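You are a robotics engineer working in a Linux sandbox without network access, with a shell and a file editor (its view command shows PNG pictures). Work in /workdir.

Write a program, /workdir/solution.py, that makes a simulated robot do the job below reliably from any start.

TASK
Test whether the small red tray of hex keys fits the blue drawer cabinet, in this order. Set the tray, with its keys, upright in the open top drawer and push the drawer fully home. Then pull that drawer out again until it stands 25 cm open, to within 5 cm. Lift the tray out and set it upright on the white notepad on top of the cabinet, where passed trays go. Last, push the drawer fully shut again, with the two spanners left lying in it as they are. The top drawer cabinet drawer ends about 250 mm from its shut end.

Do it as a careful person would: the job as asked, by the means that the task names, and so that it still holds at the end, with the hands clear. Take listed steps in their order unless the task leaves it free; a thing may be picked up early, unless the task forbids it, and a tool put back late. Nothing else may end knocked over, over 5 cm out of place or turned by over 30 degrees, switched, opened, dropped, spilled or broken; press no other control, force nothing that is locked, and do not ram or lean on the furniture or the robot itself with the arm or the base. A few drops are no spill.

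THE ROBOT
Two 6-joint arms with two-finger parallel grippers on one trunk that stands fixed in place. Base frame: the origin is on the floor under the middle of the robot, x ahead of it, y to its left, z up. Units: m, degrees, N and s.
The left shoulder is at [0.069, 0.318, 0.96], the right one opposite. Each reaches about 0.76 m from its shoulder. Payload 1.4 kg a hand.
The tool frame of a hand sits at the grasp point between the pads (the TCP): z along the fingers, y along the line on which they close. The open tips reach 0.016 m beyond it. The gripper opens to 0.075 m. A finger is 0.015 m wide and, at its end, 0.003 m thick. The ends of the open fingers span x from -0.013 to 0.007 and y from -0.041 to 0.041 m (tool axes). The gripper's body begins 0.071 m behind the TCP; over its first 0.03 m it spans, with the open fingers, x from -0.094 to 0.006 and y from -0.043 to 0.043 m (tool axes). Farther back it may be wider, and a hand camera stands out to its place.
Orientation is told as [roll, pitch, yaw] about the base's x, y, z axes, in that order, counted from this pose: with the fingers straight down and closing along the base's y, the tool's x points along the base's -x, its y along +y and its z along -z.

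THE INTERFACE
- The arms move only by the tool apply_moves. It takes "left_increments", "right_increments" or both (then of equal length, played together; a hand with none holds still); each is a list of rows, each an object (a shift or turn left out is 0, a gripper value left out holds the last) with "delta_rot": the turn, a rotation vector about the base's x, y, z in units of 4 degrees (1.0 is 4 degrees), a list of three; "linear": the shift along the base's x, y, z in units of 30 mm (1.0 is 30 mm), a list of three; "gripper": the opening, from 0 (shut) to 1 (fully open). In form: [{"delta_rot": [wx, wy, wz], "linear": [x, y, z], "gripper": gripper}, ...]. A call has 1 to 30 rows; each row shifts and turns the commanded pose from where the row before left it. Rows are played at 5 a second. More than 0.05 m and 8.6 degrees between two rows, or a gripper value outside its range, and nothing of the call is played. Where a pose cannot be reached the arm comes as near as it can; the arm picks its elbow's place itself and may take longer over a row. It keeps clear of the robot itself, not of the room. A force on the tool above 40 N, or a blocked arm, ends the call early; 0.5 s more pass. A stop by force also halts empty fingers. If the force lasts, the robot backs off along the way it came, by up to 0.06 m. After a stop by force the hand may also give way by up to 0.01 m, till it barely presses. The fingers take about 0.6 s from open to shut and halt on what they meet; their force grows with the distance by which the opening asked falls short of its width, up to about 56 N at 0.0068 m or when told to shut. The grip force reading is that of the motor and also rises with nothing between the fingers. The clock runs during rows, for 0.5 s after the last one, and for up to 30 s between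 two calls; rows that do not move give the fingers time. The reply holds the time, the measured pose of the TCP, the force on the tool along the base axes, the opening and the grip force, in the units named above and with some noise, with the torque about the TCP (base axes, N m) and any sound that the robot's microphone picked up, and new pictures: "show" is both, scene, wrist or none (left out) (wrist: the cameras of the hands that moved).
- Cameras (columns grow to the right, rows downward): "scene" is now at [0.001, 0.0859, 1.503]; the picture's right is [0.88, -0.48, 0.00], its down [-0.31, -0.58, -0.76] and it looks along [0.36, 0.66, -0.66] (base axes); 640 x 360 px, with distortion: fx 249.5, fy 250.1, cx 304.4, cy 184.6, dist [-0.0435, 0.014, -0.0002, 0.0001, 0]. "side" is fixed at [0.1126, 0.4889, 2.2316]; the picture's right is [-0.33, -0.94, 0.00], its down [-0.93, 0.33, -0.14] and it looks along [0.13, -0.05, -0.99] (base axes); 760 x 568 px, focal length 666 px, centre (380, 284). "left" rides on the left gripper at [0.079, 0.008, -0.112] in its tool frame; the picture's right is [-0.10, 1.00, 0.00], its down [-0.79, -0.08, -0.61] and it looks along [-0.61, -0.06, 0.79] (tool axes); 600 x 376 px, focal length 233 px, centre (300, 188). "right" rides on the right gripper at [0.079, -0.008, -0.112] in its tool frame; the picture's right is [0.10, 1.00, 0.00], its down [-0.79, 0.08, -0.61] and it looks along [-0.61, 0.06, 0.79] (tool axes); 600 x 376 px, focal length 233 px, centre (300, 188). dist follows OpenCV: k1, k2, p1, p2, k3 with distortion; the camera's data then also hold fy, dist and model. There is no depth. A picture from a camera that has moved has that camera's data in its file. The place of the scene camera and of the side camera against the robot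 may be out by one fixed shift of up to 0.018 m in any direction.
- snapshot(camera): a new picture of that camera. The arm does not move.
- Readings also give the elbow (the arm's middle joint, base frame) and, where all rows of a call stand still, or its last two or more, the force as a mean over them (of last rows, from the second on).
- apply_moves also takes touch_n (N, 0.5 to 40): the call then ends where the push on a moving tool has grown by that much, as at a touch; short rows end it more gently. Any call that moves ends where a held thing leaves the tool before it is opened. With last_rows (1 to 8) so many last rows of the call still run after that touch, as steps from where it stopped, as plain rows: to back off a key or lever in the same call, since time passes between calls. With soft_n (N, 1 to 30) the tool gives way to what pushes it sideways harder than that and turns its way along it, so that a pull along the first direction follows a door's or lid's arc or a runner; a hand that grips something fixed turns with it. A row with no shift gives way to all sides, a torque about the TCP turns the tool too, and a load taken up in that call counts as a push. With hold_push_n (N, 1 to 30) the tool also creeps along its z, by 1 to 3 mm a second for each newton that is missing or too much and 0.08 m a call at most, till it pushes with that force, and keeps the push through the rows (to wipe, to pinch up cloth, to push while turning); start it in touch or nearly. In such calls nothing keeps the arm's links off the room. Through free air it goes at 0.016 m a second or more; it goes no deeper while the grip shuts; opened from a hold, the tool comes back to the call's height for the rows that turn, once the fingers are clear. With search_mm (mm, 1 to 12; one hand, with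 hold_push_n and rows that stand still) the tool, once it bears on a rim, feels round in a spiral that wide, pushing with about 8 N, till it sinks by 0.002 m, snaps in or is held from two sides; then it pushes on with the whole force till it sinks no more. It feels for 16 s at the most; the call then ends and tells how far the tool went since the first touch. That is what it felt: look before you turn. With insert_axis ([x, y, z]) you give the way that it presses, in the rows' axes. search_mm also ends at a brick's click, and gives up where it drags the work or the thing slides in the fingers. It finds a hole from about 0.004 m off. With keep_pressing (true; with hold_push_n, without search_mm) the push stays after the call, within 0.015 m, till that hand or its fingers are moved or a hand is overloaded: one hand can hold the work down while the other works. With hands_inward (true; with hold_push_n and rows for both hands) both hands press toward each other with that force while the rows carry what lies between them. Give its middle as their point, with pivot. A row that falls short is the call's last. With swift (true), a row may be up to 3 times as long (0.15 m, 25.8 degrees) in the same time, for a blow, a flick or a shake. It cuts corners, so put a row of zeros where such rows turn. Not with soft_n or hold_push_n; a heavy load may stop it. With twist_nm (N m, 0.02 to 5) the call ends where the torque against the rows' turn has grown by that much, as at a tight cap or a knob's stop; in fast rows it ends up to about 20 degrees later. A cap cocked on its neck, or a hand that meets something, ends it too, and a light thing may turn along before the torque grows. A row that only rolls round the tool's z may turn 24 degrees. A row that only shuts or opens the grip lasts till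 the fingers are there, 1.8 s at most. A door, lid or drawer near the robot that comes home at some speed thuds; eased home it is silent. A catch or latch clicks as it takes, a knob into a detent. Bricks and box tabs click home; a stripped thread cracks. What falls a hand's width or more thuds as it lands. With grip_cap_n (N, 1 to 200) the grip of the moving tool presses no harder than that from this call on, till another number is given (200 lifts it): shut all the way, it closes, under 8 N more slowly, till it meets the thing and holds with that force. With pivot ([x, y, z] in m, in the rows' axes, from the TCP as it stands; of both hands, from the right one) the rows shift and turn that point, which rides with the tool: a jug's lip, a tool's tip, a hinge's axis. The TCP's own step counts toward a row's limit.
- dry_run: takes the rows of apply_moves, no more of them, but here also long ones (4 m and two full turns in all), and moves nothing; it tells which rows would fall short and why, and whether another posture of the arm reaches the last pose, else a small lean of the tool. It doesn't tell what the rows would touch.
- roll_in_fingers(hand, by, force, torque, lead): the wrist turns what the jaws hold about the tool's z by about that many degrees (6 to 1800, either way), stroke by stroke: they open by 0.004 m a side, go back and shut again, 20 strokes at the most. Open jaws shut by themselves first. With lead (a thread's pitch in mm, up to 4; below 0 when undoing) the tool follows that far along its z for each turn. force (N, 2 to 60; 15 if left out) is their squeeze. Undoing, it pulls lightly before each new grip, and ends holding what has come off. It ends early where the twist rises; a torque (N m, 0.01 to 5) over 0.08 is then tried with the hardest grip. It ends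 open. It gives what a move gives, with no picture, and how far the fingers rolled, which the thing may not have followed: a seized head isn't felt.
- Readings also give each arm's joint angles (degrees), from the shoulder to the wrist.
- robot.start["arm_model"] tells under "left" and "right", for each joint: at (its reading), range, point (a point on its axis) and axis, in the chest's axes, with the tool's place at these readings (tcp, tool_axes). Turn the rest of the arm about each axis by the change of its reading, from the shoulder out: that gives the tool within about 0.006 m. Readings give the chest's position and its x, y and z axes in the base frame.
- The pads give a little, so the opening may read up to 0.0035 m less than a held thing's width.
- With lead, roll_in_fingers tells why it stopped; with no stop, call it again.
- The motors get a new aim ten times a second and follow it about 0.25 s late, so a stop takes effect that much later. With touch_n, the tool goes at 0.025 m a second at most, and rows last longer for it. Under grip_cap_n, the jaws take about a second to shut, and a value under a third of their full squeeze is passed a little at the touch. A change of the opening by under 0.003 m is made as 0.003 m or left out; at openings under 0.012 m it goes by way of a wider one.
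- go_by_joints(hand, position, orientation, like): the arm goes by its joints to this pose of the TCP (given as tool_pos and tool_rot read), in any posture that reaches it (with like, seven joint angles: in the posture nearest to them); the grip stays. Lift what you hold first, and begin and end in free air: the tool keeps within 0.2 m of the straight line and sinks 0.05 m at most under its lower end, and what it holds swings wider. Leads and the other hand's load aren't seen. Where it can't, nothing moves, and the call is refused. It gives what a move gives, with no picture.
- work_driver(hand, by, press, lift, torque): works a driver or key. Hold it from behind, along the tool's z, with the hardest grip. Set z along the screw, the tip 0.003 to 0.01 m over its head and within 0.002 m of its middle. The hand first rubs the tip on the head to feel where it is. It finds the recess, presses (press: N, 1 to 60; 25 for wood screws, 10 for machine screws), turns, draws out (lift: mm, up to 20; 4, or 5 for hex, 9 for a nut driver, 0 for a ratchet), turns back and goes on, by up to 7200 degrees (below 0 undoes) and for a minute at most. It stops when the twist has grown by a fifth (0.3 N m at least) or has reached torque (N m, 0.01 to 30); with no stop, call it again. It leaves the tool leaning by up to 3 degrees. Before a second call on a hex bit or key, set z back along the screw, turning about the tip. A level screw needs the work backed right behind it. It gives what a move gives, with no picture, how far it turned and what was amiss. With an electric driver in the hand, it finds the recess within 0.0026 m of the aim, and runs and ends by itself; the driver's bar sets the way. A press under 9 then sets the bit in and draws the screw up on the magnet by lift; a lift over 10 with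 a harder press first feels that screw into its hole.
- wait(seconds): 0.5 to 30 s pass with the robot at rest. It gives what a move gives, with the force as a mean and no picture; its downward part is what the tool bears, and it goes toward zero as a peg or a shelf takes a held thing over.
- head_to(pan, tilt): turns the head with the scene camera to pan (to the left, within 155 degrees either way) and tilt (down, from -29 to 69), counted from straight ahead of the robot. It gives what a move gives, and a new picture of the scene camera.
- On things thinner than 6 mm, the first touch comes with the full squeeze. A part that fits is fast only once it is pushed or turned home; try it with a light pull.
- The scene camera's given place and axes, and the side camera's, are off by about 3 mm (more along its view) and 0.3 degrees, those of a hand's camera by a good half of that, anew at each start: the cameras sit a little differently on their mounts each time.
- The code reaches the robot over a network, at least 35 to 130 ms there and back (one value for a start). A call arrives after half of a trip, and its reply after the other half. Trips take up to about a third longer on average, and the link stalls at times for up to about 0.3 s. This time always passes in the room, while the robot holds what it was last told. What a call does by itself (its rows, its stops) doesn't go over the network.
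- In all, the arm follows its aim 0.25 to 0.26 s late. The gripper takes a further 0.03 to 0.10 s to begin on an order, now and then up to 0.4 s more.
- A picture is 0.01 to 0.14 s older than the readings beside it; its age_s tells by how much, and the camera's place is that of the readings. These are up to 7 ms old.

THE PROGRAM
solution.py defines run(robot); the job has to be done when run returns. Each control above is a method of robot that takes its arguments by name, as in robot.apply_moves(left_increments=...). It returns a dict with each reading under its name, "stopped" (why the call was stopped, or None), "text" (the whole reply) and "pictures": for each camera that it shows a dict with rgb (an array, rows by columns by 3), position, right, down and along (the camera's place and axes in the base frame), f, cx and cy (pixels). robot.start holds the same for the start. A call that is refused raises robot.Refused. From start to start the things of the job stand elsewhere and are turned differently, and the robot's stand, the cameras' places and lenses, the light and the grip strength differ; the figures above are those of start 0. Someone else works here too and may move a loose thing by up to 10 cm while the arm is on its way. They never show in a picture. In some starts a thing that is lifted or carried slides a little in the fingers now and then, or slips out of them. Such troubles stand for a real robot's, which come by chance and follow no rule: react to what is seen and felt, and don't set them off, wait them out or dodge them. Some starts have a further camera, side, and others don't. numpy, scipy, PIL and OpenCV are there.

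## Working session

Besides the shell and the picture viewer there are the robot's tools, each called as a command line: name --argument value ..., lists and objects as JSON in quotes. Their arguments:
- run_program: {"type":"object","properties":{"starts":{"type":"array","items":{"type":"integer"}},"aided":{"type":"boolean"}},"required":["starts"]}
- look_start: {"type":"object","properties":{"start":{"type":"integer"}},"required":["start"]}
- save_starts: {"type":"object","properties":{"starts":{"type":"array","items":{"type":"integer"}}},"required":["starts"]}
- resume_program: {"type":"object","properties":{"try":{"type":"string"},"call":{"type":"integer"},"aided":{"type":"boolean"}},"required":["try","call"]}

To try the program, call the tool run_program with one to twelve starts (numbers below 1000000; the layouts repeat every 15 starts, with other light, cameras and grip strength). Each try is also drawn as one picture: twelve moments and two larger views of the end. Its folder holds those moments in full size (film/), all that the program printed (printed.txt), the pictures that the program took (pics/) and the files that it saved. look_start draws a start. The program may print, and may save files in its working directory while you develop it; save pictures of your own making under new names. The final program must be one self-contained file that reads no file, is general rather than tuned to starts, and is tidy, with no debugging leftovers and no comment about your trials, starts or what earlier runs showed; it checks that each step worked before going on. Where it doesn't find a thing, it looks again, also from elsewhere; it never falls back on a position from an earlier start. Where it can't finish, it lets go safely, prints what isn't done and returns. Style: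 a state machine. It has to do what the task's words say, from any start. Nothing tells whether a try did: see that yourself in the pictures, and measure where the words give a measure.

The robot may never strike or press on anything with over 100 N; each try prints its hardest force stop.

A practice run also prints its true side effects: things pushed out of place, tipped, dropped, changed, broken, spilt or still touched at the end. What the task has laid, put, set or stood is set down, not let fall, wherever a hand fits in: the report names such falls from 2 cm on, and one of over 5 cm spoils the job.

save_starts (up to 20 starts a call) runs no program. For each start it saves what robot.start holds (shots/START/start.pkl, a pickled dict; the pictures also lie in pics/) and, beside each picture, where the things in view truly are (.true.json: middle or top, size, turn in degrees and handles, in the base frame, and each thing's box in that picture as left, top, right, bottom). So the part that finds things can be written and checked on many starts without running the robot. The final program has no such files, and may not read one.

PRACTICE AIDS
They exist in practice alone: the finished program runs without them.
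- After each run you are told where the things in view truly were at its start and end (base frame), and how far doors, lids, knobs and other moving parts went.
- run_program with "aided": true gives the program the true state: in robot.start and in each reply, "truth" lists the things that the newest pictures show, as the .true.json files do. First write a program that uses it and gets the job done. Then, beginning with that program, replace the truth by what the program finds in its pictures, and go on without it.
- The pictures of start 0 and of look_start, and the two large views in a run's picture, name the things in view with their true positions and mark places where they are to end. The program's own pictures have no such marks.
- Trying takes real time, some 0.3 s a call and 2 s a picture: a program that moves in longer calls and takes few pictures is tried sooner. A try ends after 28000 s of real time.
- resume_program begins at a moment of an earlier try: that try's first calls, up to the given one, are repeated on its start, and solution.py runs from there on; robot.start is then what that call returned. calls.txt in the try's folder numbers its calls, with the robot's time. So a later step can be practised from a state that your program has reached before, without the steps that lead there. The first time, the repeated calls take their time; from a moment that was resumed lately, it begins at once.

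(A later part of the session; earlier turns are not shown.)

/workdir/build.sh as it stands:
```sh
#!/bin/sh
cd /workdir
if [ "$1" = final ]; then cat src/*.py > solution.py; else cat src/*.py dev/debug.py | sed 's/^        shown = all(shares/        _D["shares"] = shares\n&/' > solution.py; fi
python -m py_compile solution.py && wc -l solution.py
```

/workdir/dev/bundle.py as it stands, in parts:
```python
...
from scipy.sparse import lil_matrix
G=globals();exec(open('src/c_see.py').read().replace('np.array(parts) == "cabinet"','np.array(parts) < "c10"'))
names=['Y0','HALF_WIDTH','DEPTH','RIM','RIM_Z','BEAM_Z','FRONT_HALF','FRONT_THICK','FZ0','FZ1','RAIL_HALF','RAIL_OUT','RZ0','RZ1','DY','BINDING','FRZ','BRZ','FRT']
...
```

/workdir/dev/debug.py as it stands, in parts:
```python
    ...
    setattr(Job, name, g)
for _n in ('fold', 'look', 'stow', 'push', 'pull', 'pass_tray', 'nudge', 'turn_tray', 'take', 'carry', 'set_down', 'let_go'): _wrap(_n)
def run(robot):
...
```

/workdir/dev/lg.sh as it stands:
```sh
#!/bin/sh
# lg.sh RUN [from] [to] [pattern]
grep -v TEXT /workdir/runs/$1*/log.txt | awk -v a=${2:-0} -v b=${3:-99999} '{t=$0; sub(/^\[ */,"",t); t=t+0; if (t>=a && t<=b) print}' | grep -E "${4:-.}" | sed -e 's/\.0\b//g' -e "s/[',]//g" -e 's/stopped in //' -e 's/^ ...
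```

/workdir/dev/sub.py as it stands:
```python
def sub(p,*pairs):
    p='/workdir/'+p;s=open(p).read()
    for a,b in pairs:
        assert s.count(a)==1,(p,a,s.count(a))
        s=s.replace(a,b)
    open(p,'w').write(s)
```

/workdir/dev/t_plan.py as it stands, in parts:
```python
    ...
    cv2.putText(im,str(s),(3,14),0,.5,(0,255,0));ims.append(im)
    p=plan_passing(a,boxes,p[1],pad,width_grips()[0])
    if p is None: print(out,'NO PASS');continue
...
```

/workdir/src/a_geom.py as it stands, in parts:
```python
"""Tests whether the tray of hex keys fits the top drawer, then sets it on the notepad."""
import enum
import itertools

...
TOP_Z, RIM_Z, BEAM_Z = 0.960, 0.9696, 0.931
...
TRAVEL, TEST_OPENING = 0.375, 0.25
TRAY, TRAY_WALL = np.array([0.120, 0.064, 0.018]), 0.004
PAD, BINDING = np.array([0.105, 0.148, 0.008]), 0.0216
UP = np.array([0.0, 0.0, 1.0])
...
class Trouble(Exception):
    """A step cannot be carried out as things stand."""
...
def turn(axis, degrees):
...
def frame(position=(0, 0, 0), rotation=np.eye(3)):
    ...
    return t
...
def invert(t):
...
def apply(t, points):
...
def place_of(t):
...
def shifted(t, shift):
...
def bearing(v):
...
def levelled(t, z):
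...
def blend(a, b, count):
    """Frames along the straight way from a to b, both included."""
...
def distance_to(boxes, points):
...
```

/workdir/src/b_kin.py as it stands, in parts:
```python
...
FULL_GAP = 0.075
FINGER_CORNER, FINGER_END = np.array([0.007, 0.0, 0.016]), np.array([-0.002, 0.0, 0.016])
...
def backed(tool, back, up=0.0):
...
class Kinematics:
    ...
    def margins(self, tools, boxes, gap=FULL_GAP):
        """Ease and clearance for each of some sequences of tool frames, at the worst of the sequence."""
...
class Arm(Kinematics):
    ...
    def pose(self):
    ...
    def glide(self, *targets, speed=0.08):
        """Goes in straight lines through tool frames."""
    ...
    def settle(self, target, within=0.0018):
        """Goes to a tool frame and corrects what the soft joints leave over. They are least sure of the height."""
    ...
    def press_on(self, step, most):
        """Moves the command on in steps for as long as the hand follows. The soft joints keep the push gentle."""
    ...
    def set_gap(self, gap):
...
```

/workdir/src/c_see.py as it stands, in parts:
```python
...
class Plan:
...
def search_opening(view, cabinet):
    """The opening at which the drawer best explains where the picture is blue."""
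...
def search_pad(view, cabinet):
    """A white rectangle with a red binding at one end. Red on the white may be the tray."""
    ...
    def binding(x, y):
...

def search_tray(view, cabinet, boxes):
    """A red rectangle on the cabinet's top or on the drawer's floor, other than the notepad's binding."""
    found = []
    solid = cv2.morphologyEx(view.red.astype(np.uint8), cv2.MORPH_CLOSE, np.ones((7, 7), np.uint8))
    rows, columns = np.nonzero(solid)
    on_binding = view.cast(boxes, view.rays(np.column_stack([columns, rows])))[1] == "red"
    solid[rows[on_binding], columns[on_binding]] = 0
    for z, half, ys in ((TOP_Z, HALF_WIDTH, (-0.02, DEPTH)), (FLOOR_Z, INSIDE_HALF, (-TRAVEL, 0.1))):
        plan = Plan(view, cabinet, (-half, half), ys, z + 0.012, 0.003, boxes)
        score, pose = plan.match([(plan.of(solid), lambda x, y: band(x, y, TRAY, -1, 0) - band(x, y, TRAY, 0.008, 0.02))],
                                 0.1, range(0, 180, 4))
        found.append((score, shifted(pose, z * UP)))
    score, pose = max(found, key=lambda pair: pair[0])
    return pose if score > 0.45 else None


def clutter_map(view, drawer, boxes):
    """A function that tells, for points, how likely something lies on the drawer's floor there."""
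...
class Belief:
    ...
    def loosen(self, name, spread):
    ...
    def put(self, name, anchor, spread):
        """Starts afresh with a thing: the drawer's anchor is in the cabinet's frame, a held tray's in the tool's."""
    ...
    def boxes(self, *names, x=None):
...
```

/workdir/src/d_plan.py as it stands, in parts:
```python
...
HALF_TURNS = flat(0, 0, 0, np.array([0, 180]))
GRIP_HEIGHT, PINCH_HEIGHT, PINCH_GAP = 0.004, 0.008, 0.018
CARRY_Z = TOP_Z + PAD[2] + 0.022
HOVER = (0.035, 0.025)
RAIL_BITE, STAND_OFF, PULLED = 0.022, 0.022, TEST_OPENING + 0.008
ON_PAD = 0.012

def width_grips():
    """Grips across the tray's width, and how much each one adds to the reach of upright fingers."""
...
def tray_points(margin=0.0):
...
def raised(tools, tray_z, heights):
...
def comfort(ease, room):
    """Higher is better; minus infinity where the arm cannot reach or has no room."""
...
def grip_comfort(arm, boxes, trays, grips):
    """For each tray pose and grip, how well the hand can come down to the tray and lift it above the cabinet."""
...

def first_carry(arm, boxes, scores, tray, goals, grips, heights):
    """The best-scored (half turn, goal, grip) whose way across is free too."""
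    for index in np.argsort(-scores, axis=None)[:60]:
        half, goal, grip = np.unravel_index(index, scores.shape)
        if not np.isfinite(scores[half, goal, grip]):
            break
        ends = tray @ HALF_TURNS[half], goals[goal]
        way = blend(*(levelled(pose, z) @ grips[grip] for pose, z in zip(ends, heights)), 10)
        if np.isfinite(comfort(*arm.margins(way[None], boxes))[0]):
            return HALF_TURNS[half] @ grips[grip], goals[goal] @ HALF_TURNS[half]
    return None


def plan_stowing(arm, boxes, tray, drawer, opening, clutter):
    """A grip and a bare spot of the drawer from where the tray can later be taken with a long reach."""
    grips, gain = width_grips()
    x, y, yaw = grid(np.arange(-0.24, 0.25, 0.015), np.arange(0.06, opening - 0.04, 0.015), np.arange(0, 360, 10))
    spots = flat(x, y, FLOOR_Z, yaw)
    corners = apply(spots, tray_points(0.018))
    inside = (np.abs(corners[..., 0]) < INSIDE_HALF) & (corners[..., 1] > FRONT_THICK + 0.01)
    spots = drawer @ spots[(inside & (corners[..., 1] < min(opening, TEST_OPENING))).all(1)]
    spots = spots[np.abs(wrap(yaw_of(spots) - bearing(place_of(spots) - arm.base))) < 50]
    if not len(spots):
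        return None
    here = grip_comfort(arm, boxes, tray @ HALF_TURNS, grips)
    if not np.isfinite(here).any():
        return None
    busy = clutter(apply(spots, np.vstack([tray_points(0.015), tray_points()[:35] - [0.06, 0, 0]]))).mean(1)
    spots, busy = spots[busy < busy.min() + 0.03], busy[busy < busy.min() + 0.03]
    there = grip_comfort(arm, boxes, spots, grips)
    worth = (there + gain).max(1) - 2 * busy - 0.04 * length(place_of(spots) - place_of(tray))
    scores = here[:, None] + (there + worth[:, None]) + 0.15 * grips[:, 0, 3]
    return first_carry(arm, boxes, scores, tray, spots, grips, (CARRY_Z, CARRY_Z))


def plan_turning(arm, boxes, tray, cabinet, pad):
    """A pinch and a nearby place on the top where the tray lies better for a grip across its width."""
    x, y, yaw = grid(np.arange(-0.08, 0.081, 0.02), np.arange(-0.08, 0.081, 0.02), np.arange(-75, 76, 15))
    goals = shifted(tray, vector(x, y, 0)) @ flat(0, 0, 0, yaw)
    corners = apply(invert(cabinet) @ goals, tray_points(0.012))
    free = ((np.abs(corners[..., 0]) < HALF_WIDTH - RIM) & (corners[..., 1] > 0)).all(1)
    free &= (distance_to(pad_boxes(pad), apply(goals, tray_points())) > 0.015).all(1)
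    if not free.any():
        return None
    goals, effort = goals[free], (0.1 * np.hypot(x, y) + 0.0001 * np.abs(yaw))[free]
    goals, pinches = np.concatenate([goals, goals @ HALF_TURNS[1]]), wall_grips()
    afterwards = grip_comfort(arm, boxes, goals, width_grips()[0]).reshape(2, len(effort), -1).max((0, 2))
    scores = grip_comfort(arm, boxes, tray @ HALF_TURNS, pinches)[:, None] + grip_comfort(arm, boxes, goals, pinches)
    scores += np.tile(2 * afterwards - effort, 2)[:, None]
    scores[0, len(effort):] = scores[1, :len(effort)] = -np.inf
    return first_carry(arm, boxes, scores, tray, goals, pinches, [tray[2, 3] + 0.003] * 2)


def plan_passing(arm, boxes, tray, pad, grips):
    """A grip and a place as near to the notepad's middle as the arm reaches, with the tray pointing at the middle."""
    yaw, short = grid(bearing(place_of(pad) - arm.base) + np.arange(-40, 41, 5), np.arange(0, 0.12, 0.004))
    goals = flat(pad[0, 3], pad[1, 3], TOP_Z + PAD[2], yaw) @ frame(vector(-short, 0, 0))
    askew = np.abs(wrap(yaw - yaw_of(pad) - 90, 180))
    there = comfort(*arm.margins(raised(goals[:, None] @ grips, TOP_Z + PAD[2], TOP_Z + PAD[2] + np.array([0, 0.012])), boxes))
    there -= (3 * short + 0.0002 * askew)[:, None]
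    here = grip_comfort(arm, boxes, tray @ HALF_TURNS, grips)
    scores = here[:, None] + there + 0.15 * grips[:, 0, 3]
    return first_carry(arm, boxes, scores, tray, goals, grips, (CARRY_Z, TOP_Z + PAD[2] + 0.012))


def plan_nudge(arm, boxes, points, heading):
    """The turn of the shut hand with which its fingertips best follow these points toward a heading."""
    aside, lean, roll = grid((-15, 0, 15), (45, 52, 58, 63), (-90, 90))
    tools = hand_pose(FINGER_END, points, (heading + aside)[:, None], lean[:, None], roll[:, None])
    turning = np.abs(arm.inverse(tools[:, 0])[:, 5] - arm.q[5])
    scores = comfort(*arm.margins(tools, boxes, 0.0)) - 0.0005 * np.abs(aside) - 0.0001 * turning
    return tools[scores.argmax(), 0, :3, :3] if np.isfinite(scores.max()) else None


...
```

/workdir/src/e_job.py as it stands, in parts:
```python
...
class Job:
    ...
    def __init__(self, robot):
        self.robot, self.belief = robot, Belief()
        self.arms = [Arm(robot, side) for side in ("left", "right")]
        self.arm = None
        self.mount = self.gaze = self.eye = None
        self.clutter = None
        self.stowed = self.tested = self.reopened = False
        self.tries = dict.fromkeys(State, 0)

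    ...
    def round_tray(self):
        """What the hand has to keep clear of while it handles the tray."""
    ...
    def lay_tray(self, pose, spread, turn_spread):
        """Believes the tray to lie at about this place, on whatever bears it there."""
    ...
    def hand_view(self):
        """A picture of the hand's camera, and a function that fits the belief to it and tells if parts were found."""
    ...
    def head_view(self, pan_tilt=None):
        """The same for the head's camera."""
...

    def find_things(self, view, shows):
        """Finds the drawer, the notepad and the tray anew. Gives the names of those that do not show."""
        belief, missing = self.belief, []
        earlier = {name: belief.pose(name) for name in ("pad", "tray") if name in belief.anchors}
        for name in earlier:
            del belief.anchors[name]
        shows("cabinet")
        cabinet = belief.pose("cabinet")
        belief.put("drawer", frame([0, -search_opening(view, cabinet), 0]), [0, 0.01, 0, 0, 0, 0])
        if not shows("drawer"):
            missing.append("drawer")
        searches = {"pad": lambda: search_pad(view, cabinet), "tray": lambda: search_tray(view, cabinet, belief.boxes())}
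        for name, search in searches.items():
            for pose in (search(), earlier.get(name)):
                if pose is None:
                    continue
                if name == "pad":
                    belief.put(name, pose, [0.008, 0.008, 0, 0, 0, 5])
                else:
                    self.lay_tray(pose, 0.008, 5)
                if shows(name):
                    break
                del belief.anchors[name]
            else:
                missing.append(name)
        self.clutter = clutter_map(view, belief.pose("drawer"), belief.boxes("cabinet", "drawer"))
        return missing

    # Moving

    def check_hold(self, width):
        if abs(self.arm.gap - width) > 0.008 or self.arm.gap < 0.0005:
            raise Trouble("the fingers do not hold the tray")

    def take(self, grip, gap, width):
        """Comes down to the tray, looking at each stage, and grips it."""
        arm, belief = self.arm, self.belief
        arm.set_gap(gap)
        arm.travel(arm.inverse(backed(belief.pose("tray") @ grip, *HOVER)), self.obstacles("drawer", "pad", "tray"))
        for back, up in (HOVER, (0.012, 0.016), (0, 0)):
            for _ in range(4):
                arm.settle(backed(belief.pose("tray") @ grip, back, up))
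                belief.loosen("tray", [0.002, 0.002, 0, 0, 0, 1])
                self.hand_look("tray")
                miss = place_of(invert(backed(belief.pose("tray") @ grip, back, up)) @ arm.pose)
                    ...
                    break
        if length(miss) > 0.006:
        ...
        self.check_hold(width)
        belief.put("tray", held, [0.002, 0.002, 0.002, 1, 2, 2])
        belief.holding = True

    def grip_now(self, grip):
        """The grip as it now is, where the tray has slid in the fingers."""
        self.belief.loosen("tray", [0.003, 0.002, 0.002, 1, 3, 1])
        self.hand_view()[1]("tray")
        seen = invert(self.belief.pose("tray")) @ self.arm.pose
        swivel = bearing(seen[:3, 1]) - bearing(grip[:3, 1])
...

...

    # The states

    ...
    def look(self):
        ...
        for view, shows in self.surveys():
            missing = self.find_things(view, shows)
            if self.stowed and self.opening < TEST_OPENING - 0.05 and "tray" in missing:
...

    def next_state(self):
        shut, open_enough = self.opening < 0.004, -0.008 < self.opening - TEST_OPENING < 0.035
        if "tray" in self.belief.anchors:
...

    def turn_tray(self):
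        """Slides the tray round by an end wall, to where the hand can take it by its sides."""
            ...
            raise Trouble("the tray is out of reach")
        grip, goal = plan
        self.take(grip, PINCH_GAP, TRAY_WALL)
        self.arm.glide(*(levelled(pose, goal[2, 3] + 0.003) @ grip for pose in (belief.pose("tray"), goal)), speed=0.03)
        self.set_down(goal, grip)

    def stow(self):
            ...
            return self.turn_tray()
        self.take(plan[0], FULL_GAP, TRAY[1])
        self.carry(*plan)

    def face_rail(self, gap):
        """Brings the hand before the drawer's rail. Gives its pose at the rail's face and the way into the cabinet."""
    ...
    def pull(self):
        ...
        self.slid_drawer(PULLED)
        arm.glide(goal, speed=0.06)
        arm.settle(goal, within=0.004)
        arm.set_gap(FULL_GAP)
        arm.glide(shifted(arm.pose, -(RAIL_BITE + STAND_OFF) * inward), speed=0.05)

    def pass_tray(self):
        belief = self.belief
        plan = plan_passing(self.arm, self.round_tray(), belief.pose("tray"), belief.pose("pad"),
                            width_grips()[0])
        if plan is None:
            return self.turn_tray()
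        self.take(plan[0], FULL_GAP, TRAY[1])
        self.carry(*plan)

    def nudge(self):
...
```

```bash
cd /workdir && python - <<'EOF'
exec(open('dev/sub.py').read())
sub('src/d_plan.py',
("RAIL_BITE, STAND_OFF, PULLED = 0.022, 0.022, TEST_OPENING + 0.008\nON_PAD = 0.012","RAIL_BITE, STAND_OFF, PULLED = 0.022, 0.022, TEST_OPENING + 0.012\nON_PAD = 0.018"),
('''def first_carry(arm, boxes, scores, tray, goals, grips, heights):''','''def first_carry(arm, boxes, scores, tray, goals, grips, height=CARRY_Z):'''),
('''        ends = tray @ HALF_TURNS[half], goals[goal]
        way = blend(*(levelled(pose, z) @ grips[grip] for pose, z in zip(ends, heights)), 10)
''','''        way = blend(*(levelled(pose, height) @ grips[grip] for pose in (tray @ HALF_TURNS[half], goals[goal])), 10)
'''),
("tray, spots, grips, (CARRY_Z, CARRY_Z))","tray, spots, grips)"),
("pinches, [tray[2, 3] + 0.003] * 2)","pinches, tray[2, 3] + 0.003)"),
('''def plan_passing(arm, boxes, tray, pad, grips):
    """A grip and a place as near to the notepad's middle as the arm reaches, with the tray pointing at the middle."""
''','''def places_at_pad(arm, boxes, pad, grips):
    """Places on or short of the notepad's middle, with the tray pointing at it, and their worth for each grip."""
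'''),
('''    there = comfort(*arm.margins(raised(goals[:, None] @ grips, TOP_Z + PAD[2], TOP_Z + PAD[2] + np.array([0, 0.012])), boxes))
    there -= (3 * short + 0.0002 * askew)[:, None]
    here = grip_comfort(arm, boxes, tray @ HALF_TURNS, grips)
    scores = here[:, None] + there + 0.15 * grips[:, 0, 3]
    return first_carry(arm, boxes, scores, tray, goals, grips, (CARRY_Z, TOP_Z + PAD[2] + 0.012))
''','''    ease, room = arm.margins(raised(goals[:, None] @ grips, TOP_Z + PAD[2], (TOP_Z + PAD[2], CARRY_Z)), boxes)
    return goals, comfort(ease - 0.003, room) - (3 * short + 0.0002 * askew)[:, None]


def plan_passing(arm, boxes, tray, pad):
    """A grip and a place as near to the notepad's middle as the arm reaches."""
    grips = width_grips()[0]
    goals, there = places_at_pad(arm, boxes, pad, grips)
    scores = grip_comfort(arm, boxes, tray @ HALF_TURNS, grips)[:, None] + there + 0.15 * grips[:, 0, 3]
    return first_carry(arm, boxes, scores, tray, goals, grips)
'''))
sub('dev/t_plan.py',("p=plan_passing(a,boxes,p[1],pad,width_grips()[0])","p=plan_passing(a,boxes,p[1],pad)"))
EOF
python dev/t_plan.py 0 3 9 14 | tail -4
```

```text
 0 D0.642 TURN (0.058 L43) [0.221 0.055 0.   ]->[ 0.221  0.083 45.   ] stow (0.000 L50) [  0.105  -0.085 150.   ] pass (0.000 L50) short 0.008 nudge (0.002 L45) 8.5s
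 3 D0.760 stow (0.022 L50) [  0.045  -0.085 -10.   ] pass (0.040 L50) short 0.088 nudge (0.014 L58) 9.7s
 9 D0.763 TURN (0.058 L43) [0.255 0.163 0.   ]->[  0.235   0.143 -15.   ] stow (0.022 L50) [  0.045  -0.085 -10.   ] pass (0.040 L50) short 0.092 nudge (0.015 L58) 9.3s
14 D0.736 stow (0.022 L50) [  0.045  -0.085 -10.   ] pass (0.040 L50) short 0.064 nudge (0.011 L52) 8.3s
```

```bash
cd /workdir && python - <<'EOF'
exec(open('dev/sub.py').read())
s=open('src/e_job.py').read()
a=s.index("    def grip_now(self, grip):"); b=s.index("    # The states")
s=s[:a]+'''    def hold_over(self, place, grip):
        """Brings the held tray over a place and looks at it. Gives the grip as it now is, for the tray may slide."""
        arm, belief = self.arm, self.belief
        hanging = belief.pose("tray")[2, 3] - apply(belief.pose("tray"), tray_points())[:, 2].min()
        over = levelled(place, place[2, 3] + max(hanging - 0.003, 0)) @ grip
        arm.glide(over)
        arm.settle(over, within=0.003)
        self.check_hold(TRAY[1])
        belief.loosen("tray", [0.003, 0.002, 0.002, 1, 3, 1])
        self.last_look = self.hand_view()
        self.last_look[1]("tray")
        seen = invert(belief.pose("tray")) @ arm.pose
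        swivel = bearing(seen[:3, 1]) - bearing(grip[:3, 1])
        return frame(apply(seen, [FINGER_CORNER])[0], turn(2, swivel) @ grip[:3, :3]) @ frame(-FINGER_CORNER)

    def carry(self, grip, goal):
        """Lifts the tray and carries it across till it is over a goal. Gives the grip as it then is."""
        grip = self.hold_over(levelled(self.belief.pose("tray"), CARRY_Z), grip)
        return self.hold_over(levelled(goal, CARRY_Z), grip)

    def set_down(self, grip, goal):
        """Lowers the tray till it is borne, opens the fingers and takes the hand away."""
        arm = self.arm
        if goal[2, 3] < BEAM_Z:
            grip = self.hold_over(shifted(goal, 0.02 * UP), grip)
        arm.glide(shifted(goal @ grip, -0.005 * UP), speed=0.02)
        self.release()

    def release(self):
        arm, tray = self.arm, self.belief.pose("tray")
        arm.set_gap(FULL_GAP if arm.gap > 0.03 else PINCH_GAP)
        self.lay_tray(tray, 0.005, 3)
        arm.glide(backed(arm.pose, 0.01, 0.02), backed(arm.pose, *HOVER), speed=0.04)

    def put_back(self):
        grip, origin = self.taken
        self.set_down(self.carry(grip, origin), origin)

    def lower_here(self):
        self.arm.press_on(-0.015 * UP, most=15)
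        self.release()

    def let_go(self):
        """After trouble: sets down a tray that is still held, opens the fingers and backs away."""
        arm, belief = self.arm, self.belief
        if arm is None:
            return
        for way in (self.put_back, self.lower_here) if arm.gap > 0.03 else (self.lower_here,):
            if belief.holding and arm.gripping:
                with contextlib.suppress(Trouble, self.robot.Refused):
                    way()
        if belief.holding:
            self.lay_tray(belief.pose("tray"), 0.02, 10)
        with contextlib.suppress(Trouble, self.robot.Refused):
            if arm.gripping:
                arm.set_gap(min(FULL_GAP, arm.gap + 0.02))
            arm.glide(backed(arm.pose, 0.03), speed=0.04)

'''+s[b:]
open('src/e_job.py','w').write(s)
sub('src/a_geom.py',("import enum\n","import contextlib\nimport enum\n"))
sub('src/e_job.py',
('''        belief.put("tray", held, [0.002, 0.002, 0.002, 1, 2, 2])
        belief.holding = True
''','''        self.taken = grip, belief.pose("tray")
        belief.put("tray", held, [0.002, 0.002, 0.002, 1, 2, 2])
        belief.holding = True
'''),
("        self.clutter = None\n","        self.clutter = self.taken = self.last_look = None\n"),
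("        self.set_down(goal, grip)\n","        self.set_down(grip, goal)\n"),
('''        self.take(plan[0], FULL_GAP, TRAY[1])
        self.carry(*plan)

    def face_rail''','''        grip, goal = plan
        self.take(grip, FULL_GAP, TRAY[1])
        self.set_down(self.carry(grip, goal), goal)

    def face_rail'''),
('''belief.pose("tray"), belief.pose("pad"),
                            width_grips()[0])
        if plan is None:
            return self.turn_tray()
        self.take(plan[0], FULL_GAP, TRAY[1])
        self.carry(*plan)
''','''belief.pose("tray"), belief.pose("pad"))
        if plan is None:
            return self.turn_tray()
        grip, goal = plan
        self.take(grip, FULL_GAP, TRAY[1])
        grip = self.carry(grip, goal)
        view, shows = self.last_look
        if not shows("pad") and self.find(view, shows, "pad"):
            goals, worth = places_at_pad(self.arm, self.round_tray(), belief.pose("pad"), self.heading_of(grip)[None])
            if np.isfinite(worth.max()):
                goal = goals[worth.argmax()] @ self.heading_of(grip) @ invert(grip)
                grip = self.carry(grip, goal)
        self.set_down(grip, goal)
'''))
EOF
```

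```text
(no output)
```

```bash
cd /workdir && python - <<'EOF'
exec(open('dev/sub.py').read())
sub('src/d_plan.py',
('''def plan_nudge(''','''def plan_place(arm, boxes, pad, grip):
    """The same place for a tray that is already held."""
    half = HALF_TURNS[int(grip[0, 2] < 0)]
    goals, worth = places_at_pad(arm, boxes, pad, (half @ grip)[None])
    if not np.isfinite(worth.max()):
        raise Trouble("the notepad is out of reach")
    return goals[worth.argmax()] @ half


def plan_nudge('''))
sub('src/c_see.py',
('''def search_tray(view, cabinet, boxes):
    """A red rectangle on the cabinet's top or on the drawer's floor, other than the notepad's binding."""
    found = []
''','''def search_tray(view, cabinet, boxes):
    """A red rectangle, other than the notepad's binding, on the drawer's floor, the cabinet's top or the notepad."""
    found, pads = [], [box for box in boxes if box.part == "pad"]
'''),
('''    score, pose = max(found, key=lambda pair: pair[0])
''','''    score, pose = max(found, key=lambda pair: pair[0])
    if pads and distance_to(pads, place_of(pose)) < 0.01:
        sight = place_of(pose) - place_of(view.pose)
        pose = shifted(pose, PAD[2] * sight / sight[2])
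'''))
s=open('src/e_job.py').read()
a=s.index("    def find_things(self"); b=s.index("    # Moving")
s=s[:a]+'''    def find(self, name, view, shows, earlier=None):
        """Searches a view for the notepad or the tray, and else tries an earlier place. Tells whether it shows."""
        belief, cabinet = self.belief, self.belief.pose("cabinet")
        belief.anchors.pop(name, None)
        found = search_pad(view, cabinet) if name == "pad" else search_tray(view, cabinet, belief.boxes())
        for pose in (pose for pose in (found, earlier) if pose is not None):
            if name == "pad":
                belief.put(name, pose, [0.008, 0.008, 0, 0, 0, 5])
            else:
                self.lay_tray(pose, 0.008, 5)
            if shows(name):
                return True
            del belief.anchors[name]
        return False

    def find_all(self, view, shows):
        """Finds the drawer, the notepad and the tray anew. Gives the names of those that do not show."""
        belief = self.belief
        earlier = {name: belief.pose(name) for name in ("pad", "tray") if name in belief.anchors}
        for name in earlier:
            del belief.anchors[name]
        shows("cabinet")
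        belief.put("drawer", frame([0, -search_opening(view, belief.pose("cabinet")), 0]), [0, 0.01, 0, 0, 0, 0])
        missing = [] if shows("drawer") else ["drawer"]
        missing += [name for name in ("pad", "tray") if not self.find(name, view, shows, earlier.get(name))]
        self.clutter = clutter_map(view, belief.pose("drawer"), belief.boxes("cabinet", "drawer"))
        return missing

'''+s[b:]
open('src/e_job.py','w').write(s)
sub('src/e_job.py',
("self.find_things(view, shows)","self.find_all(view, shows)"),
('''        self.last_look = self.hand_view()
        self.last_look[1]("tray")
''','''        self.hand_view()[1]("tray")
'''),
("self.taken = self.last_look = None","self.taken = None"),
('''belief.pose("tray")[2, 3] - apply(belief''','''(arm.pose @ invert(grip))[2, 3] - apply(belief'''),
('''        view, shows = self.last_look
        if not shows("pad") and self.find(view, shows, "pad"):
            goals, worth = places_at_pad(self.arm, self.round_tray(), belief.pose("pad"), self.heading_of(grip)[None])
            if np.isfinite(worth.max()):
                goal = goals[worth.argmax()] @ self.heading_of(grip) @ invert(grip)
                grip = self.carry(grip, goal)
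''','''        view, shows = self.hand_view()
        if not shows("pad") and (self.find("pad", view, shows) or self.find("pad", *self.head_view())):
            goal = plan_place(self.arm, self.round_tray(), belief.pose("pad"), grip)
            grip = self.carry(grip, goal)
'''),
('''        arm.glide(goal, speed=0.06)
        arm.settle(goal, within=0.004)
''','''        arm.glide(goal, speed=0.06)
        arm.settle(goal, within=0.005)
'''),
("-0.008 < self.opening - TEST_OPENING < 0.035","-0.006 < self.opening - TEST_OPENING < 0.04"),
)
sub('dev/debug.py',("'turn_tray', 'take', 'carry', 'set_down', 'let_go')","'turn_tray', 'take', 'hold_over', 'set_down', 'let_go', 'put_back', 'lower_here')"))
EOF
./build.sh
```

```text
1471 solution.py
```

run_program --starts '[0,1,3,9]' --aided true

```text
start 0: the program ran to its end; ended at 412 s after 123 calls; force stops 0; side effects: none; picture: runs/011_start0/film.png
truly, at the start (base frame, m): hex key tray middle [0.434, 0.687, 0.969], turned -45.0 degrees; top drawer cabinet drawer inside top [0.218, 0.784, 0.837], turned -45.0 degrees; top drawer cabinet drawer middle [0.152, 0.718, 0.863], slid to 0.25 (shut 0.0, open 0.375); notepad middle [0.301, 0.895, 0.964], turned -91.0 degrees; adjustable spanner middle [0.079, 0.744, 0.845], turned -57.0 degrees; spanner middle [0.247, 0.82, 0.841], turned -13.0 degrees; 6 mm hex key middle [0.433, 0.683, 0.967], turned -45.0 degrees; 5 mm hex key middle [0.435, 0.693, 0.966], turned -45.0 degrees; 4 mm hex key middle [0.436, 0.703, 0.966], turned -45.0 degrees; second drawer cabinet drawer middle [0.329, 0.895, 0.755], slid to 0.0 (shut 0.0, open 0.375); third drawer cabinet drawer middle [0.329, 0.895, 0.647], slid to 0.0 (shut 0.0, open 0.375);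 paint brush middle [0.615, 0.544, 0.868], turned 45.0 degrees
truly, at the end (base frame, m): hex key tray middle [0.298, 0.9, 0.977], turned -127.0 degrees; top drawer cabinet drawer middle [0.329, 0.895, 0.863], slid to -0.0 (shut 0.0, open 0.375); notepad middle [0.301, 0.895, 0.964], turned -91.0 degrees
truly, parts that move: top drawer cabinet drawer slides from 0 (shut) to 375 (open) mm: 250 at the start, -0 to 258.9 on the way, -0 at the end; second drawer cabinet drawer slides from 0 (shut) to 375 (open) mm: 0 at the start, 0 to 0 on the way, 0 at the end; third drawer cabinet drawer slides from 0 (shut) to 375 (open) mm: 0 at the start, 0 to 0 on the way, 0 at the end; bath lid turns from 0 (shut) to 100 (open) degrees: -0 at the start, -0 to -0 on the way, -0 at the end; fourth drawer cabinet drawer slides from 0 (shut) to 375 (open) mm: 0 at the start, 0 to 0 on the way, 0 at the end
Done: the tray fits the drawer and stands on the notepad, and the drawer is shut.
{'FOLD': 1, 'LOOK': 7, 'STOW': 2, 'PUSH': 2, 'PULL': 1, 'PASS': 1, 'NUDGE': 0, 'DONE': 0} cpu 54

start 1: the program ran to its end; ended at 378 s after 138 calls; force stops 0; side effects: none; picture: runs/011_start1/film.png
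truly, at the start (base frame, m): hex key tray middle [0.579, -0.374, 0.969], turned -135.0 degrees; top drawer cabinet drawer inside top [0.643, -0.077, 0.837], turned -135.0 degrees; top drawer cabinet drawer middle [0.577, -0.011, 0.863], slid to 0.25 (shut 0.0, open 0.375); notepad middle [0.774, -0.262, 0.964], turned -170.0 degrees; paint brush middle [0.403, -0.474, 0.868], turned -45.0 degrees; blank flange middle [0.304, -0.544, 0.871], turned -135.0 degrees; 6 mm hex key middle [0.575, -0.373, 0.967], turned -135.0 degrees; 5 mm hex key middle [0.585, -0.375, 0.966], turned -135.0 degrees; 4 mm hex key middle [0.595, -0.376, 0.966], turned -135.0 degrees; adjustable spanner middle [0.603, 0.062, 0.845], turned -147.0 degrees; grease tin middle [0.177, -0.601, 0.877], turned -135.0 degrees; spanner middle [0.678, -0.105, 0.841], turned -103.0 degrees; bronze bush middle [0.057, -0.665, 0.87], turned -135.0 degrees
truly, at the end (base frame, m): hex key tray middle [0.775, -0.265, 0.977], turned -179.0 degrees; top drawer cabinet drawer inside top [0.82, -0.254, 0.837], turned -135.0 degrees; top drawer cabinet drawer middle [0.753, -0.188, 0.863], slid to -0.0 (shut 0.0, open 0.375); notepad middle [0.773, -0.261, 0.964], turned -170.0 degrees; grease tin middle [0.177, -0.601, 0.877], turned -135.0 degrees; blank flange middle [0.304, -0.544, 0.871], turned -135.0 degrees; paint brush middle [0.403, -0.474, 0.868], turned -45.0 degrees; bronze bush middle [0.057, -0.665, 0.87], turned -135.0 degrees; bronze bush middle [0.099, -0.707, 0.87], turned -135.0 degrees; bronze bush middle [0.141, -0.75, 0.87], turned -135.0 degrees
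truly, parts that move: top drawer cabinet drawer slides from 0 (shut) to 375 (open) mm: 250 at the start, -0 to 253.6 on the way, -0 at the end; second drawer cabinet drawer slides from 0 (shut) to 375 (open) mm: 0 at the start, 0 to 0 on the way, 0 at the end; third drawer cabinet drawer slides from 0 (shut) to 375 (open) mm: 0 at the start, 0 to 0 on the way, 0 at the end; fourth drawer cabinet drawer slides from 0 (shut) to 375 (open) mm: 0 at the start, 0 to 0 on the way, 0 at the end
While trying to slide the tray to the notepad's middle: the hand's camera does not show the tray and the pad as expected.
Done: the tray fits the drawer and stands on the notepad, and the drawer is shut.
{'FOLD': 1, 'LOOK': 8, 'STOW': 1, 'PUSH': 2, 'PULL': 1, 'PASS': 1, 'NUDGE': 2, 'DONE': 0} cpu 52

start 3: the program ran to its end; ended at 317 s after 120 calls; force stops 0; side effects: none; picture: runs/011_start3/film.png
truly, at the start (base frame, m): hex key tray middle [0.563, -0.346, 0.969], turned -135.0 degrees; top drawer cabinet drawer inside top [0.643, -0.148, 0.837], turned -135.0 degrees; top drawer cabinet drawer middle [0.577, -0.082, 0.863], slid to 0.25 (shut 0.0, open 0.375); notepad middle [0.82, -0.293, 0.964], turned 174.0 degrees; blank flange middle [0.304, -0.615, 0.871], turned -135.0 degrees; grease tin middle [0.177, -0.672, 0.877], turned -135.0 degrees; paint brush middle [0.403, -0.544, 0.868], turned -45.0 degrees; bronze bush middle [0.057, -0.735, 0.87], turned -135.0 degrees; bronze bush middle [0.099, -0.778, 0.87], turned -135.0 degrees; 6 mm hex key middle [0.558, -0.346, 0.967], turned -135.0 degrees; 5 mm hex key middle [0.569, -0.347, 0.966], turned -135.0 degrees; adjustable spanner middle [0.603, -0.009, 0.845], turned -147.0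 degrees; 4 mm hex key middle [0.579, -0.349, 0.966], turned -135.0 degrees; measuring jug middle [0.361, -0.884, 0.932], turned 65.0 degrees; oil can middle [0.523, -0.792, 0.953], turned -125.0 degrees
truly, at the end (base frame, m): hex key tray middle [0.825, -0.292, 0.977], turned -176.0 degrees; top drawer cabinet drawer middle [0.753, -0.258, 0.863], slid to -0.0 (shut 0.0, open 0.375); notepad middle [0.821, -0.293, 0.964], turned 175.0 degrees; blank flange middle [0.304, -0.615, 0.871], turned -135.0 degrees; paint brush middle [0.403, -0.544, 0.868], turned -45.0 degrees; grease tin middle [0.177, -0.672, 0.877], turned -135.0 degrees; bronze bush middle [0.057, -0.735, 0.87], turned -135.0 degrees; bronze bush middle [0.099, -0.778, 0.87], turned -135.0 degrees
truly, parts that move: top drawer cabinet drawer slides from 0 (shut) to 375 (open) mm: 250 at the start, -0 to 250.7 on the way, -0 at the end; second drawer cabinet drawer slides from 0 (shut) to 375 (open) mm: 0 at the start, 0 to 0 on the way, 0 at the end; third drawer cabinet drawer slides from 0 (shut) to 375 (open) mm: 0 at the start, 0 to 0 on the way, 0 at the end; fourth drawer cabinet drawer slides from 0 (shut) to 375 (open) mm: 0 at the start, 0 to 0 on the way, 0 at the end
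Done: the tray fits the drawer and stands on the notepad, and the drawer is shut.
{'FOLD': 1, 'LOOK': 7, 'STOW': 1, 'PUSH': 2, 'PULL': 1, 'PASS': 1, 'NUDGE': 1, 'DONE': 0} cpu 47

start 9: the program ran to its end; ended at 420 s after 160 calls; force stops 0; side effects: none; picture: runs/011_start9/film.png
truly, at the start (base frame, m): hex key tray middle [0.345, -0.801, 0.969], turned 180.0 degrees; top drawer cabinet drawer inside top [0.6, -0.609, 0.837], turned -180.0 degrees; top drawer cabinet drawer middle [0.6, -0.516, 0.863], slid to 0.25 (shut 0.0, open 0.375); notepad middle [0.624, -0.814, 0.964], turned 151.0 degrees; adjustable spanner middle [0.67, -0.482, 0.845], turned 168.0 degrees
truly, at the end (base frame, m): hex key tray middle [0.628, -0.812, 0.977], turned 148.0 degrees; top drawer cabinet drawer middle [0.6, -0.766, 0.863], slid to -0.0 (shut 0.0, open 0.375); notepad middle [0.625, -0.815, 0.964], turned 150.0 degrees; oil can middle [0.06, -0.98, 0.953], turned -170.0 degrees; measuring jug middle [-0.12, -0.93, 0.932], turned 20.0 degrees; blank flange middle [0.03, -0.7, 0.871], turned -180.0 degrees; paint brush middle [0.15, -0.72, 0.868], turned -90.0 degrees; grease tin middle [-0.1, -0.65, 0.877], turned -180.0 degrees; bronze bush middle [-0.23, -0.73, 0.87], turned -180.0 degrees
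truly, parts that move: top drawer cabinet drawer slides from 0 (shut) to 375 (open) mm: 250 at the start, -0 to 251.1 on the way, -0 at the end; second drawer cabinet drawer slides from 0 (shut) to 375 (open) mm: 0 at the start, 0 to 0 on the way, 0 at the end; third drawer cabinet drawer slides from 0 (shut) to 375 (open) mm: 0 at the start, 0 to 0 on the way, 0 at the end; fourth drawer cabinet drawer slides from 0 (shut) to 375 (open) mm: 0 at the start, 0 to 0 on the way, 0 at the end
Done: the tray fits the drawer and stands on the notepad, and the drawer is shut.
{'FOLD': 1, 'LOOK': 8, 'STOW': 2, 'PUSH': 2, 'PULL': 1, 'PASS': 1, 'NUDGE': 1, 'DONE': 0} cpu 54
```

```bash
cd /workdir && cp -r src old/src_011 && W=175 dev/lg.sh 011_start1 0 999 | sed -e 's/ | pad .*T[0-9]* | open/ | open/' | awk '/>> pass_tray/{p=1} p' | head -90
```

```text
[187] >> pass_tray tray [51.7 -83.4 837] y170 t0 err[0 -0 -0] 0 T0 | open 253.3 (253.6)
[187] >> take 
[192] #64 r n4 tip [577 -111.3 1059.1] lag [1.2 -1.1 -2.5] F [0.1 0.8 1.5] gap 0.0747 q [-50 -46 115 70 0 1] 
[198.7] #65 r n30 tip [117 -95.5 888.2] lag [1.3 -0.5 -5.7] F [0.1 0.7 1.9] gap 0.0747 q [19 18 114 -1 -12 -10] 
[198.7] fit027 W [tray] {cab: 1 dra: 0.41 tra: 1} tray [49.2 -85.1 837.1] y170 t0.1 err[-2 -2 0] 0 T0 | open 253.3 (253.6) dq [
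[201.4] #67 r n7 tip [99.1 -94.8 861.7] lag [-3.4 1.1 1.3] F [3.5 -1 -0.1] gap 0.0747 q [20 24 112 -4 -11 -10] 
[202.7] #68 r n3 tip [95.8 -92.7 866.5] lag [-0.9 2.5 5.1] F [0.1 0.5 -0.7] gap 0.0747 q [20 24 111 -5 -12 -10] 
[203.9] #69 r n3 tip [97.1 -95 864.9] lag [2.7 0.9 2.3] F [-2.1 1.4 -0.9] gap 0.0747 q [20 24 111 -4 -11 -10] 
[203.9] fit028 W [tray] {cab: 1 dra: 0.45 tra: 1} tray [48.8 -85 837.2] y170 t0.1 err[-3 -2 0] 0 T0 | open 253.4 (253.6) dq [-1
[206.4] #71 r n6 tip [90 -91.2 841.4] lag [-2.7 1.4 -0.7] F [7.6 -2.4 0.9] gap 0.0747 q [20 28 111 -7 -11 -9] 
[207.7] #72 r n3 tip [86.3 -90.2 843.2] lag [2.4 -1.3 -6.9] F [-1 0.7 1.9] gap 0.0747 q [20 29 110 -9 -11 -9] 
[208.9] #73 r n3 tip [88.1 -93.6 839.7] lag [3.6 -1.7 -6.7] F [0.6 0.3 1.3] gap 0.0747 q [21 29 111 -8 -11 -9] 
[210.2] #74 r n3 tip [89.4 -89.8 840.1] lag [-0.2 2.9 3.7] F [-1.5 0.5 -0.5] gap 0.0747 q [20 29 111 -8 -11 -9] 
[210.2] fit029 W [tray] {cab: 0.89 dra: 0.3 tra: 1} tray [49.4 -91.6 836.7] y171 t0.2 err[-2 -8 -0] 1 T0 | open 253.2 (253.6) 
[212.4] #76 r n4 tip [89.7 -97.3 839.5] lag [-0.2 2.7 3.7] F [-0.7 0.4 0.4] gap 0.0631 q [21 28 111 -8 -12 -8] 
[212.4] >> hold_over 
[216.6] #77 r n18 tip [93.1 -99.6 984.5] lag [-2.6 0.1 17.9] F [0.4 0.5 -3] gap 0.0631 q [21 18 90 26 -11 -9] 
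[218.1] #78 r n4 tip [90.2 -98.1 993] lag [-3.2 0.1 16] F [-3 1.1 1.2] gap 0.0631 q [21 17 90 24 -11 -10] 
[218.1] fit030 W [tray] {cab: 0.97 dra: 0.97 pad: 0.96 tra: 1} tray [48.1 -86.3 989.2] y172 t2.1 err[-8 -3 -1] 1 T2 | open 253
[218.1] >> hold_over 
[224.5] #80 r n25 tip [91.6 143.5 999.5] lag [0.5 4.9 4] F [6.3 -6.3 -4.6] gap 0.0631 q [3 51 36 42 1 1] 
[225.7] #81 r n3 tip [93.7 144.7 996.2] lag [0.8 4.1 1.3] F [-3.6 2 1.5] gap 0.0631 q [3 52 33 44 1 1] 
[225.7] fit031 W [tray] {cab: 0.99 pad: 0.85 tra: 1} tray [64.4 169.7 993.5] y139 t0.7 err[-4 3 -0] 1 T1 | open 253.2 (253.6) 
[225.7] fit032 W [pad] {cab: 0.97 pad: 0.85 tra: 1} tray [64.7 169.5 993.4] y138 t0.7 err[-4 3 -1] 0 T1 | open 253.2 (253.6) d
[225.7] >> set_down 
[230.8] #84 r n15 tip [92 141.5 971.2] lag [1.9 0.1 5.6] F [-5 3.7 1.8] gap 0.0631 q [3 48 48 33 1 1] 
[232.2] #85 r n4 tip [92.3 141.9 971.2] lag [1.6 -0.2 5.6] F [-4.5 2.6 0.5] gap 0.075 q [3 48 48 33 1 1] 
[235.4] #86 r n13 tip [113.1 122.4 1011.2] lag [0.5 -1.8 9.5] F [-5.1 5.4 2.5] gap 0.075 q [3 41 50 38 1 1] 
[235.4] >> look 
[242.2] #87 r n30 tip [579.5 -112.1 1058.8] lag [0 -1.5 -2.2] F [-0.2 0.2 0.7] gap 0.075 q [-50 -46 115 70 -0 -0] 
[243.3] fit036 S [tray] {cab: 0.99 dra: 0.98 pad: 1 tra: 1} tray [67.2 172.1 967.6] y137 t0.6 err[1 2 -0] -0 T0 | open 253.4 (
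[243.3] >> nudge tray [67.2 172.1 967.6] y137 t0.6 err[1 2 -0] -0 T0 | open 253.4 (253.6)
[248.4] #89 r n4 tip [579.3 -113.1 1058.6] lag [0.1 -0.4 -1.9] F [-0.4 0.3 1.6] gap 0 q [-51 -46 115 70 -1 -1] 
[252.8] #90 r n18 tip [449.2 78.8 1085.4] lag [-1.5 2.7 1.8] F [0.8 2.2 2.5] gap 0 q [-21 -7 93 52 2 -43] 
[257.1] #91 r n18 tip [139.6 121.4 1015] lag [-3.6 1.6 -3] F [6.3 -2.9 -1.5] gap 0 q [8 31 71 34 5 -85] 
[257.1] fit037 W [tray pad] {cab: 0.99 pad: 1 tra: 0.98} tray [67.5 170.9 968.3] y137 t0.2 err[1 0 0] 0 T0 | open 253.4 (253.6)
[259.9] #93 r n8 tip [128.1 129.7 982.1] lag [-1.7 -0.7 -9.1] F [0.2 -0.6 2.3] gap 0 q [8 34 73 28 5 -86] 
[263.8] #94 r n16 tip [103.3 151.4 980] lag [-0.7 2.4 -4.1] F [6.6 -4.1 -1.7] gap 0 q [8 43 58 34 4 -86] 
[263.8] fit038 W [tray pad] {cab: 0.99 pad: 1 tra: 0.99} tray [49.5 187 967.7] y137 t0.4 err[1 0 -0] 0 T0 | open 253.4 (253.6)
[265.8] #96 r n4 tip [109.6 146.8 975.3] lag [2.6 3.2 8.3] F [-4.9 2.7 1.7] gap 0 q [8 41 62 32 4 -86] 
[267] #97 r n3 tip [113.1 149.9 978.2] lag [2.8 2.6 9.7] F [-5.2 3.8 0.9] gap 0 q [7 41 63 31 4 -86] 
[270.1] #98 r n12 tip [91 162.3 984.9] lag [-0.8 0.7 -5] F [6.7 -4.1 -2] gap 0 q [8 48 50 37 4 -86] 
[270.1] fit039 W [tray pad] {cab: 1 pad: 1 tra: 0.99} tray [43.6 190.5 967.4] y137 t0.4 err[-1 -1 -1] -0 T0 | open 253.4 (253.
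[272.3] #100 r n5 tip [100.8 155.3 985] lag [3.8 -3.9 -2.1] F [-5.2 4.6 2.5] gap 0 q [7 43 59 32 4 -86] 
[273.8] #101 r n4 tip [107.6 150.6 977.3] lag [3.5 -4.1 -1.4] F [-4.5 4 0.7] gap 0 q [8 43 60 33 5 -86] 
[275] #102 r n3 tip [106.2 148.8 976.1] lag [-1.4 -1.6 4] F [4.7 -3.1 -2.6] gap 0 q [8 43 60 33 4 -86] 
[276.2] #103 r n3 tip [106.1 149.6 978.1] lag [-1.6 0.4 2.8] F [3.6 -2 -1.5] gap 0 q [8 43 60 33 4 -86] 
[278.9] #104 r n10 tip [91.7 161.6 978.5] lag [0.4 1.9 -5] F [7.4 -6.1 -2.9] gap 0 q [8 49 50 37 4 -86] 
[278.9] fit040 W [tray pad] {cab: 1 pad: 0.99 tra: 0.53} tray [39 194.2 968] y137 t0 err[-26 21 -0] -0 T0 | open 253.4 (253.6) 
[278.9] !! TROUBLE nudge the hands camera does not show the tray and the pad as expected
[278.9] >> let_go tray [39 194.2 968] y137 t0 err[-26 21 -0] -0 T0 | open 253.4 (253.6)
[281.8] #106 r n8 tip [106.9 146 994.4] lag [1.5 -1.4 7.9] F [-5.5 4.7 1.4] gap 0 q [8 42 56 37 5 -85] 
[281.8] >> look 
[286.1] #107 r n18 tip [429.3 105.1 1092.5] lag [2.7 -1.6 0.4] F [-2.1 2.9 3.6] gap 0 q [-20 0 84 53 2 -44] 
[290.4] #108 r n18 tip [578.5 -112 1059.3] lag [0.4 -1.2 -2.7] F [1.1 0.8 1.9] gap 0 q [-50 -45 115 70 0 0] 
[291.5] fit044 S [tray] {cab: 0.99 dra: 0.98 pad: 1 tra: 1} tray [67.6 174.9 968.2] y135 t0.4 err[3 2 0] -2 T0 | open 253.4 (2
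[291.5] >> nudge tray [67.6 174.9 968.2] y135 t0.4 err[3 2 0] -2 T0 | open 253.4 (253.6)
[296.3] #110 r n4 tip [578.3 -111.9 1059] lag [0.5 -1.1 -2.4] F [1.4 0.3 1.4] gap 0 q [-50 -46 115 70 0 0] 
[300.4] #111 r n17 tip [449.6 79.3 1086.2] lag [-2.6 3.2 1.9] F [1.6 -2 -3.4] gap 0 q [-20 -6 92 52 4 -42] 
[304.4] #112 r n17 tip [142.8 126.8 1013.2] lag [-3.8 1.1 -0.9] F [3.5 -2.1 -1.8] gap 0 q [8 31 70 34 6 -84] 
[304.4] fit045 W [tray pad] {cab: 0.98 pad: 1 tra: 0.98} tray [67.6 173.3 969.2] y136 t0.2 err[3 -0 1] -1 T0 | open 253.5 (253
[307.1] #114 r n7 tip [131 133.2 982.9] lag [-2.4 0.1 -9] F [-0.1 0.4 1.6] gap 0 q [8 35 72 29 6 -84] 
[310.9] #115 r n16 tip [104.5 155 980.6] lag [-1 1.3 -3.9] F [6.5 -5 -2.2] gap 0 q [8 45 56 35 6 -84] 
[310.9] fit046 W [tray pad] {cab: 1 pad: 1 tra: 1} tray [49.4 189.2 967.8] y135 t0.4 err[1 -0 -0] 0 T0 | open 253.5 (253.6) dq 
[313] #117 r n4 tip [113.2 151.2 976.2] lag [1.2 2.1 7.9] F [-6.2 3.1 1.1] gap 0 q [7 42 61 32 5 -84] 
[314.2] #118 r n3 tip [114.7 153 977.6] lag [2.3 2.7 10] F [-4.9 3 1.1] gap 0 q [7 42 62 32 6 -84] 
[317.2] #119 r n12 tip [95.6 164.7 986.2] lag [-1.7 0.9 -5.6] F [6.4 -3.9 -2] gap 0 q [8 48 48 38 6 -84] 
[317.2] fit047 W [tray pad] {cab: 1 pad: 1 tra: 1} tray [40 196.9 967.7] y136 t0.4 err[0 -1 -0] 0 T0 | open 253.5 (253.6) dq [
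[320.9] #121 r n12 tip [110 151.2 1025.7] lag [1.1 -2.7 8.9] F [-2.8 3.5 0.2] gap 0 q [8 43 49 42 7 -84] 
[320.9] >> look 
[325.2] #122 r n18 tip [431.4 104.5 1107.4] lag [3.2 -0.7 1.9] F [-2.6 1.5 3.1] gap 0 q [-19 1 81 55 4 -44] 
[329.4] #123 r n18 tip [579.2 -111.3 1059.3] lag [-0.5 -1.3 -2.6] F [-1.8 1.3 1.7] gap 0 q [-50 -45 115 70 -0 -0] 
[330.6] fit051 S [tray] {cab: 0.99 dra: 0.98 pad: 1 tra: 1} tray [39.4 201.9 967.2] y137 t0.8 err[-0 5 -1] 1 T0 | open 253.5 (
[330.6] >> push tray [39.4 201.9 967.2] y137 t0.8 err[-0 5 -1] 1 T0 | open 253.5 (253.6)
[336] #125 r n4 tip [579.3 -111.5 1059] lag [-0.5 -1.1 -2.3] F [-1.6 0.6 1.8] gap 0 q [-50 -45 115 70 -0 -0] 
[342.3] #126 r n28 tip [176.9 89.3 1119.9] lag [-2.8 0.4 0.8] F [3.8 -0.4 -1.9] gap 0 q [19 20 84 8 45 -53] 
[348.5] #127 r n28 tip [-22.3 -308.7 917.1] lag [0.4 0.7 -4.8] F [-0.4 -0.1 -0] gap 0 q [67 72 61 -42 77 -89] 
[348.5] fit052 W [] {cab: 1 dra: 0.98} tray [39.4 201.9 967.2] y137 t0.8 err[-0 5 -1] 1 T0 | open 253.5 (253.6) dq [-1.3 1.5 -
[350.3] #129 r n3 tip [-23 -306.2 913.1] lag [0 4.1 -1.1] F [1.9 -0.2 0.6] gap 0 q [66 73 61 -44 76 -91] 
[350.3] fit053 W [] {cab: 1 dra: 1} tray [39.4 201.9 967.2] y137 t0.8 err[-0 5 -1] 1 T0 | open 253.5 (253.6) dq [-1.2 1.5 -1.4
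[353.2] #131 r n9 tip [-22.4 -289.5 911.1] lag [-0.6 9 9.8] F [-3.5 -3.5 -1.2] gap 0 q [65 71 65 -47 74 -91] 
[357.7] #132 r n19 tip [-25.3 -179.5 910.5] lag [2.1 20.6 6.9] F [-3.9 -6.7 -2.6] gap 0 q [53 65 78 -53 62 -91] 
[362.2] #133 r n19 tip [-23.8 -35.4 909.7] lag [0.5 6 1.1] F [3.9 -1.8 3] gap 0 q [38 65 78 -52 47 -90] 
[363.7] #134 r n4 tip [-24.9 -34.1 910.3] lag [1.6 11.8 0.6] F [8.1 -4.2 1.5] gap 0 q [38 65 78 -52 47 -90] 
[365.7] #135 r n7 tip [-22.6 -64.2 910.2] lag [0.8 -1.3 9.7] F [-4.7 0.1 -2.5] gap 0 q [41 65 79 -53 51 -90] 
[365.7] >> look 
[371.6] #136 r n25 tip [250.4 148.6 1112.9] lag [3.5 0.1 2.8] F [-5 2.2 2.9] gap 0 q [5 12 92 6 31 -55] 
[377.3] #137 r n25 tip [578.2 -111.2 1059.1] lag [0.7 -1.3 -2.5] F [2.1 -0.6 -1.1] gap 0 q [-50 -46 115 70 0 0] 
[378.4] fit057 S [tray] {cab: 1 dra: 0.99 pad: 1 tra: 0.99} tray [41.7 199.5 968.3] y137 t0.5 err[2 2 0] 1 T0 | open -1.1 (-0)
[378.4] END tray [41.7 199.5 968.3] y137 t0.5 err[2 2 0] 1 T0 | open -1.1 (-0)
```

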